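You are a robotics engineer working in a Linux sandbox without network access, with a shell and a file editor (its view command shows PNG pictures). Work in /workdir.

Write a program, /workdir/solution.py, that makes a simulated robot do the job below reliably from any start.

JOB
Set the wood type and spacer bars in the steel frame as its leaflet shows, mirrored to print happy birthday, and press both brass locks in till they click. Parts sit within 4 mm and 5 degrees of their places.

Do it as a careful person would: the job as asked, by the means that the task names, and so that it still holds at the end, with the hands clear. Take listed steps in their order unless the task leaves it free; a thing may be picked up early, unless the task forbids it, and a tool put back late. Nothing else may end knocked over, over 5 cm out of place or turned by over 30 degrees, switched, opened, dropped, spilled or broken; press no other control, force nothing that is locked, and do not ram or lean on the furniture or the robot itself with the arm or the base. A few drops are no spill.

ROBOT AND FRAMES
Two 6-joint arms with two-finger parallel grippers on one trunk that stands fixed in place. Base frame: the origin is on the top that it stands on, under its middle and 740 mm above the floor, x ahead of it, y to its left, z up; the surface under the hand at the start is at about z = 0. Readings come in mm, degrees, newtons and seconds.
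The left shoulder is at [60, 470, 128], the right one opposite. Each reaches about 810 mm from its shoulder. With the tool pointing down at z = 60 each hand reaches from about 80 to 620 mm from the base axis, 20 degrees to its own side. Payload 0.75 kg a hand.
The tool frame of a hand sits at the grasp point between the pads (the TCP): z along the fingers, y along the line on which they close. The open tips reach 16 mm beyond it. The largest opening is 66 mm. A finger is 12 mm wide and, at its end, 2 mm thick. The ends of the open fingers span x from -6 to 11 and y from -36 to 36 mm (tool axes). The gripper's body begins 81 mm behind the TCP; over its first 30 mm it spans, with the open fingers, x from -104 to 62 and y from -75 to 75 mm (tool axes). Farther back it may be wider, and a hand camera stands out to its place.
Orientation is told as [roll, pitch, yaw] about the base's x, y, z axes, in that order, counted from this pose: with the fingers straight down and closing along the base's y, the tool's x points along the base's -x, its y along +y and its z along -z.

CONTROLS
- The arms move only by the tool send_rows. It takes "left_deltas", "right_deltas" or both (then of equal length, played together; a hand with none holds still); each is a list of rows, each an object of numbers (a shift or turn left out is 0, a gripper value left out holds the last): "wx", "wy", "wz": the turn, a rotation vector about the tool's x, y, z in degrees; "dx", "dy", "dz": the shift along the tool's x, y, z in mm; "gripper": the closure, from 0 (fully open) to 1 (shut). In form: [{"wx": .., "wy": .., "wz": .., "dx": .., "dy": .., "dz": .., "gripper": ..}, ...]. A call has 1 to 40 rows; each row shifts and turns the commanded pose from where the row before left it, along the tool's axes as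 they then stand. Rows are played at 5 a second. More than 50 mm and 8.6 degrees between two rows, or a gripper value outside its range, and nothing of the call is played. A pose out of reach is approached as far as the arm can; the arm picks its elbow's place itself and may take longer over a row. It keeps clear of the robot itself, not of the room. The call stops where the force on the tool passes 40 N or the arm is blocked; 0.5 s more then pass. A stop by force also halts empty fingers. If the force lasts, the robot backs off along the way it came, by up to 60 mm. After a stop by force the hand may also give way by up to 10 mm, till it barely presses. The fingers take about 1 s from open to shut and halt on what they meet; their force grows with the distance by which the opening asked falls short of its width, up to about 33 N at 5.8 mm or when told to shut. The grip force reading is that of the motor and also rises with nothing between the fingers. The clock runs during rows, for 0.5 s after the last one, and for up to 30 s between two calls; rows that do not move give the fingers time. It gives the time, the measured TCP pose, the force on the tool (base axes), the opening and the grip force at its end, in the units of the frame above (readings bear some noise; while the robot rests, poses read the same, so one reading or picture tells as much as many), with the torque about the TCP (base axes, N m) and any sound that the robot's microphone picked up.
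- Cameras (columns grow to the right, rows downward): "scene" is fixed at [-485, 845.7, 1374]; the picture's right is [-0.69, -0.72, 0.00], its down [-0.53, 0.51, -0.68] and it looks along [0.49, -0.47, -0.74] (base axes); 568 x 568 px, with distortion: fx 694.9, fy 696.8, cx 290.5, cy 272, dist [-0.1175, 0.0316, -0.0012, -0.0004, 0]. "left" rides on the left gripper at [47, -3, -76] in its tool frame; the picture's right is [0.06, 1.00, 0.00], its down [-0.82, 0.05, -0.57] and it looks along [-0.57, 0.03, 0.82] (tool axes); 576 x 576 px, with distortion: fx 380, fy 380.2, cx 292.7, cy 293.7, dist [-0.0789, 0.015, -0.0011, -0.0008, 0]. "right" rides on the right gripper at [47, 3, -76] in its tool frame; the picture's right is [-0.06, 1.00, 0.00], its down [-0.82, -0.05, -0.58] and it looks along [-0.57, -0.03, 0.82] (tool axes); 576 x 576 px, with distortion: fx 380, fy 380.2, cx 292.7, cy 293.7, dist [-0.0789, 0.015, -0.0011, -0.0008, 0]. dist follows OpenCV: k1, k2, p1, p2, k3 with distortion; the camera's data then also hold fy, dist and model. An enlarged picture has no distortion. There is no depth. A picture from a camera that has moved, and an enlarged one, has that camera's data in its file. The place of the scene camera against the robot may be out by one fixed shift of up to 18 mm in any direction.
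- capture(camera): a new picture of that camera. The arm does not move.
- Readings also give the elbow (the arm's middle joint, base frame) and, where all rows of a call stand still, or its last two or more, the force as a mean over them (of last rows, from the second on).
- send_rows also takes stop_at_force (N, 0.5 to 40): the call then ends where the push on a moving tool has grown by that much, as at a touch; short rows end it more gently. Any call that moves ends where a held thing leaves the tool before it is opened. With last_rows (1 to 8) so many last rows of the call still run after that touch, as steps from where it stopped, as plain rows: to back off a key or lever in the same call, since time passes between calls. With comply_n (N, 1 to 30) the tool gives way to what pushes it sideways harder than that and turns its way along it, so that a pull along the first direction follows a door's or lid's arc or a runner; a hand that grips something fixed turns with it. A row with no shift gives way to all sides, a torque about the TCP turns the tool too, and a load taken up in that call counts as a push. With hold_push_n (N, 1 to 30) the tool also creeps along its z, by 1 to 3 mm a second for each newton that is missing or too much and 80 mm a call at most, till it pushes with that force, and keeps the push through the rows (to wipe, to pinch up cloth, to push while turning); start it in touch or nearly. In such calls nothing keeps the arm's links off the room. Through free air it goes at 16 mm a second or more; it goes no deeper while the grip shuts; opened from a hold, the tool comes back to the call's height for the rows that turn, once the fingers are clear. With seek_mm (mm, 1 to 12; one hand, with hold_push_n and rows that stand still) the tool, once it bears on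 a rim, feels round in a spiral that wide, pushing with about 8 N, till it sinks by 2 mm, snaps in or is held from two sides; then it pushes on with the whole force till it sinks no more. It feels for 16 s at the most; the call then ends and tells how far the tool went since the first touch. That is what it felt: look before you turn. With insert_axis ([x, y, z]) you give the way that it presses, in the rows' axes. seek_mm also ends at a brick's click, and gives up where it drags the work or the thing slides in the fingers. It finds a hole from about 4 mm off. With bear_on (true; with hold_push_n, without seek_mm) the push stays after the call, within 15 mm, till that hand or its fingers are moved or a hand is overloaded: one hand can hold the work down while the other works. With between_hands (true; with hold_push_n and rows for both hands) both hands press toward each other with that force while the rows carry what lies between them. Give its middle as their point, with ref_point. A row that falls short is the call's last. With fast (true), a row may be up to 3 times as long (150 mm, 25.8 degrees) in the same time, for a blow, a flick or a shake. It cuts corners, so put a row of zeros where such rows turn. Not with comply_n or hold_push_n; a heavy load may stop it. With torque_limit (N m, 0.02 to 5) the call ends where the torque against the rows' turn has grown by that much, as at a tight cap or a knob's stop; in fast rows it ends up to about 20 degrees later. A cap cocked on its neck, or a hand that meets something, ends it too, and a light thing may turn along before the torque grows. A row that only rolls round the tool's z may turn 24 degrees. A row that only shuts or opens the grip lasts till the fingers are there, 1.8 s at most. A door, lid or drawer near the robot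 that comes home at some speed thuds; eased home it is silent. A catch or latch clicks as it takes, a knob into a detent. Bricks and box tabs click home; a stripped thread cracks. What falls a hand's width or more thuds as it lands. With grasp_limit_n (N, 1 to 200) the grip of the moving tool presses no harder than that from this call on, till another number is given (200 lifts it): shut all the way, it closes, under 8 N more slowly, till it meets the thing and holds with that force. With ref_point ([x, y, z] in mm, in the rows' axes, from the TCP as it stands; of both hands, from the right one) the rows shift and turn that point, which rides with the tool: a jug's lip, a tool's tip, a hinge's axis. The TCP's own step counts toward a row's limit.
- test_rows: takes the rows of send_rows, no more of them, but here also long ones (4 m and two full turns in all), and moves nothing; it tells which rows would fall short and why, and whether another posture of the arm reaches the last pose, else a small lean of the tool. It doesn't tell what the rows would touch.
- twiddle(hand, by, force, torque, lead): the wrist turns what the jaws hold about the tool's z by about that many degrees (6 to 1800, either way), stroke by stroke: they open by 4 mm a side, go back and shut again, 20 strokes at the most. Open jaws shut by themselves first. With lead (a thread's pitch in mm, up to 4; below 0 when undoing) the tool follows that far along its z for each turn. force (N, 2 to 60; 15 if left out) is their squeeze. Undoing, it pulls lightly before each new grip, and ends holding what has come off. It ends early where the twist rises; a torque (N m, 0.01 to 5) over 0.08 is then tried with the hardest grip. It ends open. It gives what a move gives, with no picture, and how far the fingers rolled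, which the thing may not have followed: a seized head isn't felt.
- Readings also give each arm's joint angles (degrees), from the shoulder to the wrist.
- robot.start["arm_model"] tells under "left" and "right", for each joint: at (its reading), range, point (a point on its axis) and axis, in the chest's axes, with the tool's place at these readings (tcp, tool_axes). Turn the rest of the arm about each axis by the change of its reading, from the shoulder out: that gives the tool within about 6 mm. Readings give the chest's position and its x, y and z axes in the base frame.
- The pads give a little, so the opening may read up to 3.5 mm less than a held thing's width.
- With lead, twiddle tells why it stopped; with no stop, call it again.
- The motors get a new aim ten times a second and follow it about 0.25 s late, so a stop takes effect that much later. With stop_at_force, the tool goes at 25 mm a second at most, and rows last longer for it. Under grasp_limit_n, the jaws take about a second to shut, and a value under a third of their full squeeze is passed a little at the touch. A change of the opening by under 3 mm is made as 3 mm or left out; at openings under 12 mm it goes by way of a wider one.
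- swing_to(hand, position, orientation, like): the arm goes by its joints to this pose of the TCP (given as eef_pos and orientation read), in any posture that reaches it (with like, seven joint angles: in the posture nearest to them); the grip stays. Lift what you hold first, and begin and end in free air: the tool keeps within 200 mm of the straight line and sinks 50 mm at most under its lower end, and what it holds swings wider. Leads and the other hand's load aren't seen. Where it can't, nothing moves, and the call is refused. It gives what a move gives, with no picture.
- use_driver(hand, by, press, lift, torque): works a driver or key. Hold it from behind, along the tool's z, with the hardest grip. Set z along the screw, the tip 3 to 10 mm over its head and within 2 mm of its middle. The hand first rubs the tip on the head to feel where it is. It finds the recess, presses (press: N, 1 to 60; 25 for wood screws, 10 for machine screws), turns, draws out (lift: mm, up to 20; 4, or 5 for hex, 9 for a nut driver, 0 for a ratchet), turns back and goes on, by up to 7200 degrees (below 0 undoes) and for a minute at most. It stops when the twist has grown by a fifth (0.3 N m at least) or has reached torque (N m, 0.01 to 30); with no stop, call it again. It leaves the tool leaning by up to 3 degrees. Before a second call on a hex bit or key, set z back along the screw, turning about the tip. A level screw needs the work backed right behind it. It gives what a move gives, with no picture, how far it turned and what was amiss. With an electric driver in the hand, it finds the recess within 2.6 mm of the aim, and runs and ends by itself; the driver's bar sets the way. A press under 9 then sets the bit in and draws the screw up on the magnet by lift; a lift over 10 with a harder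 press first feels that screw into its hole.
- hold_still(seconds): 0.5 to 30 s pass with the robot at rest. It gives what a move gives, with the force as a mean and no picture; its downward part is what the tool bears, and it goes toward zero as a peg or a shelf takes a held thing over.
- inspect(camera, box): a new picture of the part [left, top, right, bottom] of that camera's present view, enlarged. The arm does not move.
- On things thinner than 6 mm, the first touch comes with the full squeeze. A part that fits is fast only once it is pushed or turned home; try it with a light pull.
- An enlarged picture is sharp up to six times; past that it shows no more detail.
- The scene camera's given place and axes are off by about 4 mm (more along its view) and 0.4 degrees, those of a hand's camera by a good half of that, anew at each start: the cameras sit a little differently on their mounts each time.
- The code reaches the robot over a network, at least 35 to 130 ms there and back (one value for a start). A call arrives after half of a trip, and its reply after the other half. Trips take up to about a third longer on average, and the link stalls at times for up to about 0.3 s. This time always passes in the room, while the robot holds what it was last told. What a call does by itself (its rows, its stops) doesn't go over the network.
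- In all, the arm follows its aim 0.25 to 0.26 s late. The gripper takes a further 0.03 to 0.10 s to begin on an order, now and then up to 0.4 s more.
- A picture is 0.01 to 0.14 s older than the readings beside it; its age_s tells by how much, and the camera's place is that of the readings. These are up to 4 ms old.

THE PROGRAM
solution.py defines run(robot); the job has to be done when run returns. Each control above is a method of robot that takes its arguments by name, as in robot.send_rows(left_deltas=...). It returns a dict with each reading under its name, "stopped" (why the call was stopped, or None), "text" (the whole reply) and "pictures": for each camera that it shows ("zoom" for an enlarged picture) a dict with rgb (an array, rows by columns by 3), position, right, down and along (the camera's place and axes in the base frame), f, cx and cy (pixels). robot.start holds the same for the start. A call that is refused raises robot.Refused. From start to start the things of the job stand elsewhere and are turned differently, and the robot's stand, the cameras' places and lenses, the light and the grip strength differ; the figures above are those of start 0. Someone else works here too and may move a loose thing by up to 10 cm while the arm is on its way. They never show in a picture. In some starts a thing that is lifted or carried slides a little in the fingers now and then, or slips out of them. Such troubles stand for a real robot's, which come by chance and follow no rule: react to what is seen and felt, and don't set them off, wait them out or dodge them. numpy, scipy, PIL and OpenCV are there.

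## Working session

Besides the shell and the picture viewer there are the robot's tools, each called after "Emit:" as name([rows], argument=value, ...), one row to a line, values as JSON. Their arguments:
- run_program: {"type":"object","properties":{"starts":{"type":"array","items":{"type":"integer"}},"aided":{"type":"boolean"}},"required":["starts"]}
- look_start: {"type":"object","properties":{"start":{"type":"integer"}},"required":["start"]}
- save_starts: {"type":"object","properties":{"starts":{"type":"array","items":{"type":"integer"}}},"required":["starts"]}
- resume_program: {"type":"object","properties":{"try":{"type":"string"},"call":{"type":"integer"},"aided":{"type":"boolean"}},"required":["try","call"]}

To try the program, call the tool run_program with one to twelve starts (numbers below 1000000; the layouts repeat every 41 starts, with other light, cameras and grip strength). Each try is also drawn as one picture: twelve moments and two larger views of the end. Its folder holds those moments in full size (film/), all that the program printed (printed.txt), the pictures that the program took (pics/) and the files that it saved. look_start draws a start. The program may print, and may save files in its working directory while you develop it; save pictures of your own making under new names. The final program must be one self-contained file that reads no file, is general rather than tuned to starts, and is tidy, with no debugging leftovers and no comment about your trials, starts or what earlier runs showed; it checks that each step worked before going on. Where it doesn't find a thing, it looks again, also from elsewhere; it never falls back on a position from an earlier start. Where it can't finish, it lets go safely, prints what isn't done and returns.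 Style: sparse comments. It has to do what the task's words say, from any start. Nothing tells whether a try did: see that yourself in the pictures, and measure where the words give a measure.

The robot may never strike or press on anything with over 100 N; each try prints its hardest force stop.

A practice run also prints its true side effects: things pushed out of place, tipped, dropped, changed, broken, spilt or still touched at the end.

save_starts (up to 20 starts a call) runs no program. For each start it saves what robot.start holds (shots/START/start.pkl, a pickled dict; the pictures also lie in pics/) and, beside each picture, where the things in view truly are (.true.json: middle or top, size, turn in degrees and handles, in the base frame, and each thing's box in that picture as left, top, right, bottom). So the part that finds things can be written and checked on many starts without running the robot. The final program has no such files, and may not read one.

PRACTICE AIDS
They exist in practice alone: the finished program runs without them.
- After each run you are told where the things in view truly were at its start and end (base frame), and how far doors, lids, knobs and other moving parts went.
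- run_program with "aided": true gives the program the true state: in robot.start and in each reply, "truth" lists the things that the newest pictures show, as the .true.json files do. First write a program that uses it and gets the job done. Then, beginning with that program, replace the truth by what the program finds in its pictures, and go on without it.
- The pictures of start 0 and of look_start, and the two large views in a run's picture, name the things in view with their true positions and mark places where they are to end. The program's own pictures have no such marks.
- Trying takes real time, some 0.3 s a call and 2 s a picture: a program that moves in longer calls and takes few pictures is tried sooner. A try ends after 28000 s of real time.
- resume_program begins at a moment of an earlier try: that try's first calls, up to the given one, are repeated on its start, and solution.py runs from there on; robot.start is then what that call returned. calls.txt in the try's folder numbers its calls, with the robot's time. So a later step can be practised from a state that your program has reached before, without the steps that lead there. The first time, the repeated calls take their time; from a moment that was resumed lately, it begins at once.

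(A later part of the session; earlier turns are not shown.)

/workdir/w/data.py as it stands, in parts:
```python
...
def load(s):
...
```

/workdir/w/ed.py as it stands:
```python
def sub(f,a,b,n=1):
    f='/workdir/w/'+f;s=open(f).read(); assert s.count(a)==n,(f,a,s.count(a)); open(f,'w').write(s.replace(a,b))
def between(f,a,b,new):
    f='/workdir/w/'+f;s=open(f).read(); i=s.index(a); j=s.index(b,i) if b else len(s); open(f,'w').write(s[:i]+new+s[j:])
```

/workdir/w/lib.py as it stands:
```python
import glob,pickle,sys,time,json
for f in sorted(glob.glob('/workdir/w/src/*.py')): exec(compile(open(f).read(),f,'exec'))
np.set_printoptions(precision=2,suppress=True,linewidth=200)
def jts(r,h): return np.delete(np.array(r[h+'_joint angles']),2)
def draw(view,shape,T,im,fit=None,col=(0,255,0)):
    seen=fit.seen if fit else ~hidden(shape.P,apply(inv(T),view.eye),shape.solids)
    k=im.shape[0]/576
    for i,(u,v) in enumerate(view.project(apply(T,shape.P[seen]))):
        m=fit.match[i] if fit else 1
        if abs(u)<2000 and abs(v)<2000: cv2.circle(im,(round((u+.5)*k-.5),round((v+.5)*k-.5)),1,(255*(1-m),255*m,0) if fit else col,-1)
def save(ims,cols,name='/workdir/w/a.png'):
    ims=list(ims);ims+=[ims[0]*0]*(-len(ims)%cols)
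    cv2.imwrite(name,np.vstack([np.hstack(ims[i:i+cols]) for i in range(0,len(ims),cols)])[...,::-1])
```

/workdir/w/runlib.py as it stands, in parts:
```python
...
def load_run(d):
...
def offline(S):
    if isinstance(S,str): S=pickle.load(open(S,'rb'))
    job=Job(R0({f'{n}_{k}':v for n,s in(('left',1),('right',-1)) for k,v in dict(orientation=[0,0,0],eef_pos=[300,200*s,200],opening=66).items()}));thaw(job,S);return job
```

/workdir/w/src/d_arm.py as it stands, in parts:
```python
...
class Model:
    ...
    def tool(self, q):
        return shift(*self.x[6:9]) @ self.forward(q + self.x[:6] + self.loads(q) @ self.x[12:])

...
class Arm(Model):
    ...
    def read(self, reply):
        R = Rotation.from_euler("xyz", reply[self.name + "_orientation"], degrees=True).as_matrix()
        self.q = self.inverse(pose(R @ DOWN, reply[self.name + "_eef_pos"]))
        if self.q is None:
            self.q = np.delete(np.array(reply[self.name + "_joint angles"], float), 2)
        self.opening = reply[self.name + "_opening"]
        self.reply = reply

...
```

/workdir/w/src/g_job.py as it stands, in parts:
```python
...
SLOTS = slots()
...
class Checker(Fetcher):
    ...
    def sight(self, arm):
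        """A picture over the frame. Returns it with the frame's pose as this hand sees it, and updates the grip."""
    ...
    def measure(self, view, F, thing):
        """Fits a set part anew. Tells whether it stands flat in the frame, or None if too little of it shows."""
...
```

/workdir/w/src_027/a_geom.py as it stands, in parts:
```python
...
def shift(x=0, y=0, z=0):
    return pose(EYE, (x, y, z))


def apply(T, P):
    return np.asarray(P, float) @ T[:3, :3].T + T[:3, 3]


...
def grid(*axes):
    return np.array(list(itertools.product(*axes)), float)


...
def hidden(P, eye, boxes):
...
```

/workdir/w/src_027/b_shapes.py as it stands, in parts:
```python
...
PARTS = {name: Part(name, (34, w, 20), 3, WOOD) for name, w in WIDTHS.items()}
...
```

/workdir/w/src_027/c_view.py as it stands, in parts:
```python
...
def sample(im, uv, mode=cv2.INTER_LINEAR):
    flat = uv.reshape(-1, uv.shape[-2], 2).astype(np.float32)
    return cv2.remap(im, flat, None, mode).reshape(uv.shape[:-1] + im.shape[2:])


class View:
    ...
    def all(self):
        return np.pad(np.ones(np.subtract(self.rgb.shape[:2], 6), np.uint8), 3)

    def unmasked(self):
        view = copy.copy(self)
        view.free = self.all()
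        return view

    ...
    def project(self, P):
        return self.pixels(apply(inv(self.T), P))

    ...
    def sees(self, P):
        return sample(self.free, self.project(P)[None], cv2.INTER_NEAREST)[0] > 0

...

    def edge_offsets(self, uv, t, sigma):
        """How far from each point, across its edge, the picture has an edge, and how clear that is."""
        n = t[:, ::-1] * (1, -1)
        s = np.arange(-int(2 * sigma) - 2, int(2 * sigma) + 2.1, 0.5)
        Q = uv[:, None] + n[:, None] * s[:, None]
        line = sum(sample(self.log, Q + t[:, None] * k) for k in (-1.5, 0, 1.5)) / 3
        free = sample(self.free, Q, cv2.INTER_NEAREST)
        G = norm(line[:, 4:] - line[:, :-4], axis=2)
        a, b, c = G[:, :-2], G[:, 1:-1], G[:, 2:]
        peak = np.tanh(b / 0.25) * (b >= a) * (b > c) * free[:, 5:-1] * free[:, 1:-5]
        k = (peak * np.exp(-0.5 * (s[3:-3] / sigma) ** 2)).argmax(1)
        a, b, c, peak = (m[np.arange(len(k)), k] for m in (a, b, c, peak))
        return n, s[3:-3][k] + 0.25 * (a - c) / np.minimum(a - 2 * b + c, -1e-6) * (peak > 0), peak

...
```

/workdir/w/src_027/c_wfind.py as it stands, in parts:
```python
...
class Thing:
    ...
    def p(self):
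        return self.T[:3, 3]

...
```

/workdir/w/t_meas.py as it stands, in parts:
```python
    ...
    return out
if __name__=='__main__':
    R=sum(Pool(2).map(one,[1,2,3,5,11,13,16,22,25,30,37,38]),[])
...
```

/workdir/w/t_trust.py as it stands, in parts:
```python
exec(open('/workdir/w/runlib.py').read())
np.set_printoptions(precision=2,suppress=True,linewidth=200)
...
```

View /tmp/m.png

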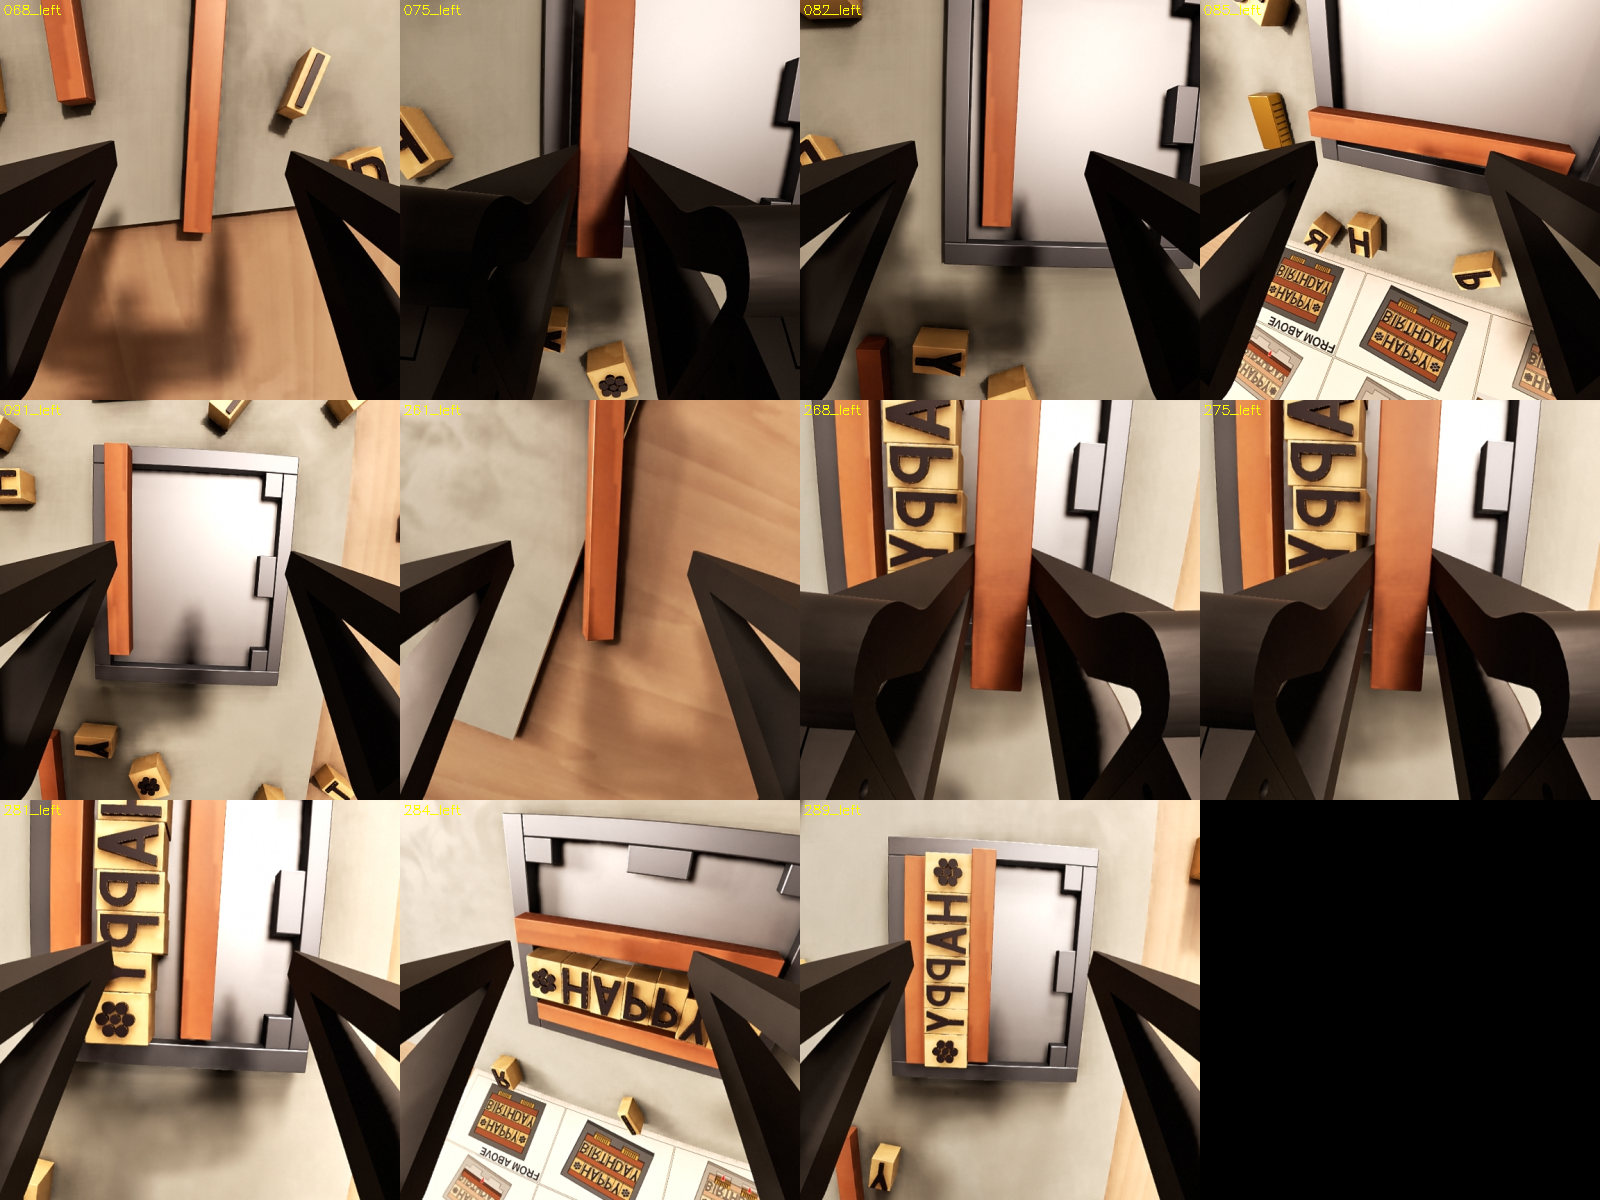

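```bash
cd /workdir/w
python3 - <<'E'
exec(open('ed.py').read())
sub('src/c_view.py','''    def edge_offsets(self, uv, t, sigma):''','''    def bar_ends(self, T):
        """How far past its -y and its +y end the colour of a bar at T reaches; nan for an end that does not show."""
        half, u, out = PARTS["bar"].half, np.arange(20, 130, 0.5), []
        for s in (-1, 1):
            P = apply(T, grid((-3, 0, 3), s * u, half[2:]))
            seen = self.sees(P).reshape(3, -1).all(0)
            red = np.median((sample(self.log, self.project(P)[None])[0] @ (2, -2.8, 0.8)).reshape(3, -1), 0)
            low, high = np.percentile(red[seen], (4, 80)) if seen.any() else (0, 0)
            k = np.cumsum(seen * np.clip((red - low) / (high - low + 1e-6) - 0.45, -0.3, 0.3)).argmax()
            out.append(u[k] - half[1] if high - low > 0.22 and seen[k:k + 6].all() else np.nan)
        return np.array(out)

    def edge_offsets(self, uv, t, sigma):''')
E
cat > t_ends.py <<'E'
exec(open('runlib.py').read())
from multiprocessing import Pool
def one(d):
    V,_=load_run(d);out=[]
    for n,v in V.items():
        job=offline(v.state);arm=job.active
        if job.slab is None or arm is None or norm(v.tool[:2,3]-job.frame[:2,3])>130: continue
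        heldbar=arm.held and arm.held.part.kind=='bar'
        bars=[t for t in job.placed if t.part.kind=='bar']
        if not heldbar and (arm.held or not bars): continue
        arm.view=lambda:v
        if not heldbar and not (job.placed[-1].part.kind=='bar' or v.tool[2,3]>130 or n%5==0): continue
        try: _,F=job.sight(arm)
        except Mishap: continue
        if heldbar:
            out.append(('held',d[8:],n,len(job.placed),v.unmasked().bar_ends(v.tool@inv(arm.held.G)),arm.held.quality))
        else:
            for t in bars:
                m=job.measure(v,F,t)
                if m is not None: out.append(('set',d[8:],n,SLOTS.index(t.slot),v.bar_ends(F@shift(0,-t.p[1])@t.T),t.quality,v.tool[2,3],t is job.placed[-1]))
    return out
if __name__=='__main__':
    R=sum(Pool(2).map(one,sorted(glob.glob('../runs/02[78]_start*'))),[]);pickle.dump(R,open('ends.pkl','wb'))
E
time python3 t_ends.py; python3 - <<'E'
import pickle,numpy as np
np.set_printoptions(precision=1,suppress=True,linewidth=200)
R=pickle.load(open('/workdir/w/ends.pkl','rb'))
H=[r for r in R if r[0]=='held'];print(len(H));
for r in H:
    if not np.nanmax(np.abs(np.r_[r[4],0]))<2 or np.isnan(r[4]).all(): print(r[1:5],'%.2f'%r[5])
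print(np.percentile([np.nanmax(r[4]) for r in H if not np.isnan(r[4]).all()],(0,5,25,50,75,95,100)))
S=[r for r in R if r[0]=='set'];print(len(S),sum(np.isnan(r[4]).all() for r in S))
bad=lambda r:(r[1],r[3]) in(('028_start20',8),('028_start21',0),('028_start26',8))
e=np.concatenate([r[4] for r in S if not bad(r)]);print(np.isnan(e).mean(),np.nanpercentile(e,(0,1,5,25,50,75,95,99,100)))
for r in S:
    if not bad(r) and np.nanmax(np.abs(np.r_[r[4],0]))>2.5: print('good?',r[1:5],'%.2f %.0f'%r[5:7],r[7])
for r in S:
    if bad(r) and (r[1]!='028_start26' or r[2]<300): print('bad',r[1:5],'%.2f %.0f'%r[5:7],r[7])
E
```

```text
75
('027_start8', 208, 8, array([nan, -4.])) 0.68
('028_start17', 221, 8, array([-3., nan])) 0.76
('028_start21', 60, 0, array([ nan, -9.5])) 0.65
('028_start26', 210, 8, array([ nan, -37.])) 0.51
('028_start26', 217, 8, array([ nan, -37.])) 0.51
[-37.   -3.3  -0.5  -0.5   0.    0.    0. ]
669 20
0.23898858075040783 [-41.   -2.5  -1.    0.    0.5   1.    1.5   2.3  48.5]
good? ('027_start10', 360, 8, array([0.5, 3. ])) 0.83 93 False
good? ('027_start4', 320, 8, array([  0.5, -20.5])) 0.75 92 False
good? ('027_start50', 281, 8, array([-11. ,   0.5])) 0.82 150 True
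good? ('027_start50', 355, 0, array([12., nan])) 0.70 91 False
good? ('027_start50', 355, 8, array([-6.5,  0. ])) 0.74 91 False
good? ('027_start50', 357, 8, array([-13.5,   0. ])) 0.79 150 False
good? ('027_start50', 454, 0, array([11.5,  0. ])) 0.74 148 False
good? ('027_start50', 587, 8, array([-10.,   0.])) 0.91 147 False
good? ('027_start50', 587, 17, array([ nan, 11.5])) 0.61 147 False
good? ('027_start6', 209, 0, array([-41. ,   0.5])) 0.85 109 False
good? ('028_start19', 520, 17, array([-4., nan])) 0.66 124 False
good? ('028_start26', 242, 0, array([3.5, nan])) 0.85 110 False
good? ('028_start26', 630, 0, array([3., 1.])) 0.77 114 False
good? ('028_start28', 68, 0, array([48.5, -0.5])) 0.78 109 True
good? ('028_start28', 212, 0, array([-39.5,   0.5])) 0.79 109 False
bad ('028_start20', 243, 8, array([nan, -3.])) 0.75 83 True
bad ('028_start20', 245, 8, array([11., nan])) 0.72 109 True
bad ('028_start20', 250, 8, array([ 6., -2.])) 0.76 149 True
bad ('028_start20', 320, 8, array([ 8., nan])) 0.71 94 False
bad ('028_start20', 354, 8, array([ 8.5, -3. ])) 0.74 148 False
bad ('028_start20', 400, 8, array([nan, -4.])) 0.75 96 False
bad ('028_start20', 402, 8, array([ 8. , -3.5])) 0.79 149 False
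bad ('028_start20', 424, 8, array([ 8. , -3.5])) 0.73 148 False
bad ('028_start20', 440, 8, array([nan, -4.])) 0.80 107 False
bad ('028_start20', 442, 8, array([nan, -4.])) 0.52 110 False
bad ('028_start20', 505, 8, array([13., -4.])) 0.42 101 False
bad ('028_start20', 520, 8, array([ 7.5, -3.5])) 0.80 150 False
bad ('028_start21', 66, 0, array([ nan, -11.])) 0.74 90 True
bad ('028_start21', 68, 0, array([19., nan])) 0.68 109 True
bad ('028_start21', 73, 0, array([ 13.5, -10. ])) 0.80 150 True
bad ('028_start21', 201, 0, array([ 17.5, -13. ])) 0.78 150 False
bad ('028_start21', 216, 0, array([22.5,  nan])) 0.73 110 False
bad ('028_start21', 221, 0, array([ 18. , -13.5])) 0.75 149 False
bad ('028_start21', 364, 0, array([ 19., -13.])) 0.76 150 False
bad ('028_start21', 386, 0, array([ 19., -13.])) 0.71 148 False
bad ('028_start21', 403, 0, array([14., nan])) 0.38 110 False
bad ('028_start21', 502, 0, array([ 17.5, -13.5])) 0.73 150 False
bad ('028_start26', 223, 8, array([ nan, -39.])) 0.59 95 True
bad ('028_start26', 225, 8, array([ nan, -37.])) 0.59 110 True
bad ('028_start26', 232, 8, array([nan, nan])) 0.64 150 True
bad ('028_start26', 242, 8, array([ 14. , -40.5])) 0.17 110 True
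bad ('028_start26', 247, 8, array([-34., -26.])) 0.17 108 True
bad ('028_start26', 254, 8, array([  nan, -21.5])) 0.19 108 True
bad ('028_start26', 259, 8, array([ 24., -18.])) 0.77 149 True
real	2m2.890s
user	3m23.982s
sys	0m12.321s
```

```bash
cd /workdir/w; awk '/== step 19 /,0' ../runs/028_start29/log.txt | cut -c1-170 | head -90; python3 -c "import scipy;print(scipy.__version__)"
```

```text
== step 19 call 488 t 1253.7 cpu 188
  [490] inspect lock_@[466, -138, 15] 149/0 -> lock_@[467, -132, 15] 254/40
  [494] pick right True open 21.0/22.0 tilt -0 q [ 39.  38.  59.   3.  83. -54.] rest [ 301.3 -191.6   15.5]
  [501] inspect lock_@[301, -192, 16] 254/0 -> lock_@[301, -192, 15] 296/64
  STOP 506 stopped in row 9 (right hand): the held thing left the tool; the commanded pose is now the measured one
Trying again: the lock slipped out of the hand
== step 19 call 508 t 1305.6 cpu 194
  [510] inspect lock@[298, -188, 19] 165/57 -> lock@[298, -188, 20] 248/65
  [513] pick right True open 12.3/13.0 tilt 25 q [ 51.  24.  86.  -1.  95. -12.] 
  [515] sight F [326.8  -2.1   9.   -0.1  -0.   -0. ] G [ -0.5 -10.8   1. ] pad [ 0.6  0.2 21.6] q0.71
      [-3.  -4.  10.5 -9.  -0.  -0. ] -> [-2.  -3.2 11.1 -9.  -0.1  0. ] 
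      [ 4. -4.  9. -9. -0. -0.] -> [ 4.  -3.9  8.6 -9.2  0.   0. ] 
      [ 3.  -4.   3.5 -9.  -0.  -0. ] -> [ 4.5 -1.5  7.  -8.6 -0.2 -0.1] 
      [ 3.   5.   2.5 -9.  -0.  -0. ] -> [ 5.5  6.7  7.  -8.5 -0.2 -0.2] 
      [ 2.  4. -0. -3.  0.  0.] -> [ 3.   6.9  5.2 -2.3 -0.1 -0.1] 
      [ 0.5  1.5 -2.5  0.   0.  -0. ] -> [ 2.1  6.1  3.9  1.1 -0.4  0.1] 
  [525] sight F [326.2  -1.   10.3  -0.1  -0.1  -0.3] None
      meas lock True [ 0.9  1.7 -0.6] q0.48
== step 20 call 525 t 1349.6 cpu 200
  [527] sight F [326.6  -2.    8.6   0.   -0.   -0.3] None
  SOUND 530 heard snap
      [-61.7 -44.3  14.5] -> [-60.8 -43.3  26.8] [-1.1, -4.8, 12.4]
== step 21 call 531 t 1364.6 cpu 200
  [534] sight F [326.6  -2.7   9.   -0.   -0.1  -0.4] None
      [-60.9  45.1  14.5] -> [-54.3  44.5  18.1] [0.8, 1.6, 1.1]
      [-60.9  45.1   6.5] -> [-54.1  43.7  16.8] [-0.2, 4.0, 7.1]
      [-60.9  45.1  -0.5] -> [-53.8  43.1  16.4] [-1.3, 6.2, 16.4]
      [-60.9  45.1  -6.5] -> [-53.7  42.1  15.8] [-2.4, 9.0, 20.8]
Trying again: a lock does not click
== step 21 call 540 t 1387.9 cpu 200
  [542] sight F [326.1  -2.7   9.1  -0.   -0.1  -0.4] None
  SOUND 545 heard snap
      [-60.9  45.1  14.5] -> [-57.6  43.6  26.6] [-0.6, 3.7, 9.5]
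  [548] sight F [326.4  -1.9   9.    0.   -0.3  -0.4] None
      meas lock True [ 0.6 -0.7  0.1] q0.71
DONE t 1402.1 []
1.16.1
```

```bash
cd /workdir/w; cat > t_ends2.py <<'E'
exec(open('runlib.py').read())
ims=[]
for d,n,i in [('027_start4',320,8),('027_start50',281,8),('027_start50',454,0),('027_start6',209,0),('028_start28',68,0),('028_start28',212,0),('028_start19',520,17),('028_start26',242,0)]:
    V,_=load_run('../runs/'+d);v=V[n];job=offline(v.state);arm=job.active;arm.view=lambda:v;_,F=job.sight(arm)
    t=[t for t in job.placed if t.slot is SLOTS[i]][0];job.measure(v,F,t);T=F@shift(0,-t.p[1])@t.T
    im=v.rgb.copy();u=np.arange(-130,130,.5)
    P=apply(T,grid((-3,0,3),u,(7.5,)));uv=v.project(P);seen=v.sees(P).reshape(3,-1).all(0)
    red=np.median((sample(v.log,uv[None])[0]@(2,-2.8,.8)).reshape(3,-1),0)
    for a in uv[len(u):2*len(u):8]: cv2.circle(im,np.round(a).astype(int).tolist(),1,(0,255,0),-1)
    pl=np.full((150,576,3),255,np.uint8)
    for k,(r,s) in enumerate(zip(red,seen)):
        if s: cv2.circle(pl,(k+28,int(120-r*100)),1,(0,0,0),-1)
    for k in(-81,81): cv2.line(pl,(28+260+2*k,0),(28+260+2*k,150),(255,0,0))
    cv2.line(pl,(0,120),(576,120),(0,0,255));cv2.line(pl,(0,70),(576,70),(200,200,255))
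    ims.append(cv2.resize(np.vstack([im,pl]),None,fx=.7,fy=.7,interpolation=cv2.INTER_AREA))
save(ims,4)
E
python3 t_ends2.py
```

```text
(no output)
```

View /workdir/w/a.png

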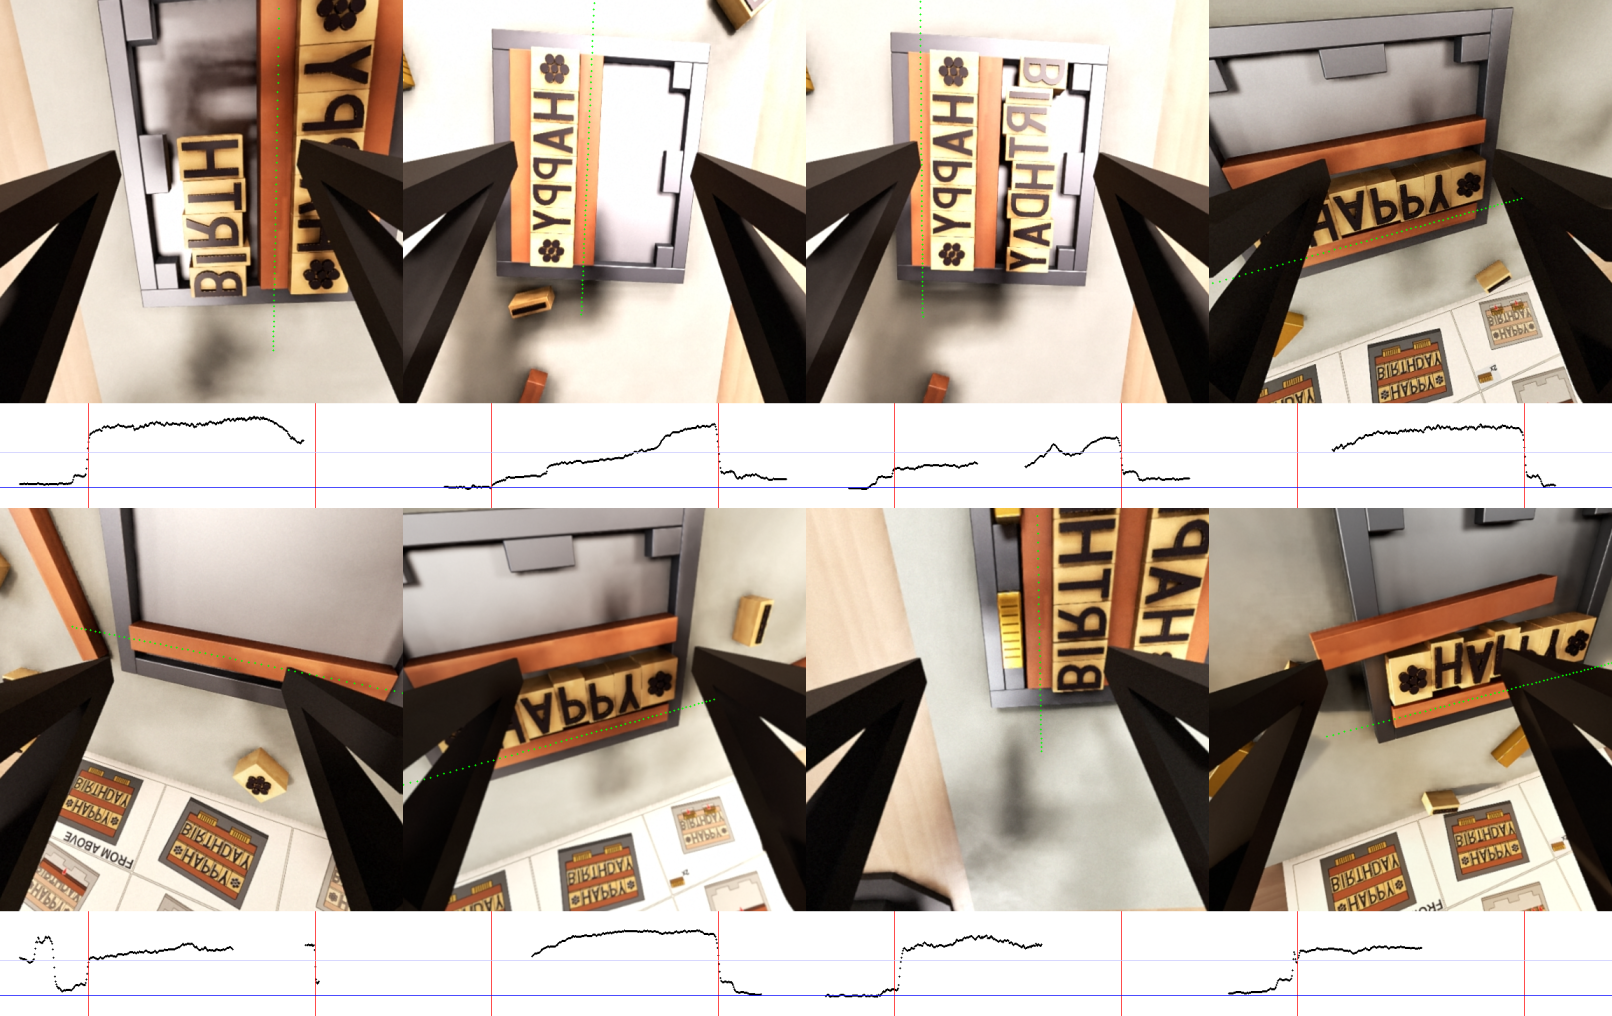

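```bash
cd /workdir/w; python3 - <<'E'
exec(open('ed.py').read())
between('src/c_view.py','    def bar_ends(self, T):','    def edge_offsets','''    def bar_slide(self, T, others=()):
        """How far along its length a bar lies from T, judged by where its colour ends."""
        half, u, slides = PARTS["bar"].half, np.arange(20, 130, 0.5), [0]
        for s in (-1, 1):
            P = apply(T, grid((-3, 0, 3), s * u, half[2:] + 0.5))
            red = sample(self.log, self.project(P)[None])[0] @ (2, -2.8, 0.8)
            red[~self.sees(P) | hidden(P, self.eye, others)] = np.nan
            fall = np.nan_to_num(np.correlate(red.reshape(3, -1).mean(0), np.sign(np.arange(4, -5, -1)) / 4))
            k = (fall > max(0.22, 0.6 * fall.max())).argmax()
            if fall[k] > 0.22:
                slides.append(s * (u[4 + k + fall[k:k + 8].argmax()] - half[1]))
        return max(slides, key=abs)

''')
s=open('t_ends.py').read()
s=s.replace("v.unmasked().bar_ends(","v.unmasked().bar_slide(").replace("v.bar_ends(F@shift(0,-t.p[1])@t.T)","v.bar_slide(F@shift(0,-t.p[1])@t.T,[Thing(o.part,F@o.T).box for o in job.placed if o is not t])")
open('t_ends.py','w').write(s)
E
time python3 t_ends.py; python3 - <<'E'
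import pickle,numpy as np
np.set_printoptions(precision=1,suppress=True,linewidth=200)
R=pickle.load(open('/workdir/w/ends.pkl','rb'))
H=[r for r in R if r[0]=='held'];print(len(H));
for r in H:
    if abs(r[4])>1.5: print(r[1:5],'%.2f'%r[5])
print(np.percentile([abs(r[4]) for r in H],(0,5,25,50,75,95,100)))
S=[r for r in R if r[0]=='set'];print(len(S))
bad=lambda r:(r[1],r[3]) in(('028_start20',8),('028_start21',0),('028_start26',8))
e=[abs(r[4]) for r in S if not bad(r)];print(np.percentile(e,(0,1,5,25,50,75,95,99,100)))
for r in S:
    if not bad(r) and abs(r[4])>2: print('good?',r[1:4],float(r[4]),'%.2f %.0f'%r[5:7],r[7])
print([(r[1][-2:],r[2],float(r[4])) for r in S if bad(r) and (r[1]!='028_start26' or r[2]<300)])
E
```

```text
75
('027_start8', 208, 8, np.float64(-4.0)) 0.68
('028_start17', 221, 8, np.float64(3.0)) 0.76
('028_start21', 60, 0, np.float64(-9.5)) 0.65
('028_start26', 210, 8, np.float64(-36.5)) 0.51
('028_start26', 217, 8, np.float64(-37.0)) 0.51
[ 0.   0.   0.5  0.5  0.5  3.3 37. ]
669
[0.  0.  0.  0.5 0.5 1.  1.5 2.  4. ]
good? ('028_start19', 520, 17) 4.0 0.66 124 False
good? ('028_start26', 242, 0) -3.5 0.85 110 False
good? ('028_start26', 630, 0) -3.0 0.77 114 False
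good? ('028_start66', 427, 0) 2.5 0.88 109 False
[('20', 243, -3.0), ('20', 245, -11.0), ('20', 250, -6.0), ('20', 320, -7.5), ('20', 354, -8.5), ('20', 400, -4.0), ('20', 402, -8.0), ('20', 424, -8.0), ('20', 440, -4.0), ('20', 442, -3.5), ('20', 505, -13.0), ('20', 520, -8.0), ('21', 66, -11.0), ('21', 68, -19.0), ('21', 73, -14.0), ('21', 201, -17.5), ('21', 216, -22.5), ('21', 221, -18.0), ('21', 364, -19.0), ('21', 386, -19.0), ('21', 403, -14.5), ('21', 502, -17.5), ('26', 223, -39.5), ('26', 225, -37.5), ('26', 232, -40.0), ('26', 242, -40.5), ('26', 247, -26.0), ('26', 254, -22.0), ('26', 259, -24.5)]
real	1m38.703s
user	2m54.981s
sys	0m9.170s
```

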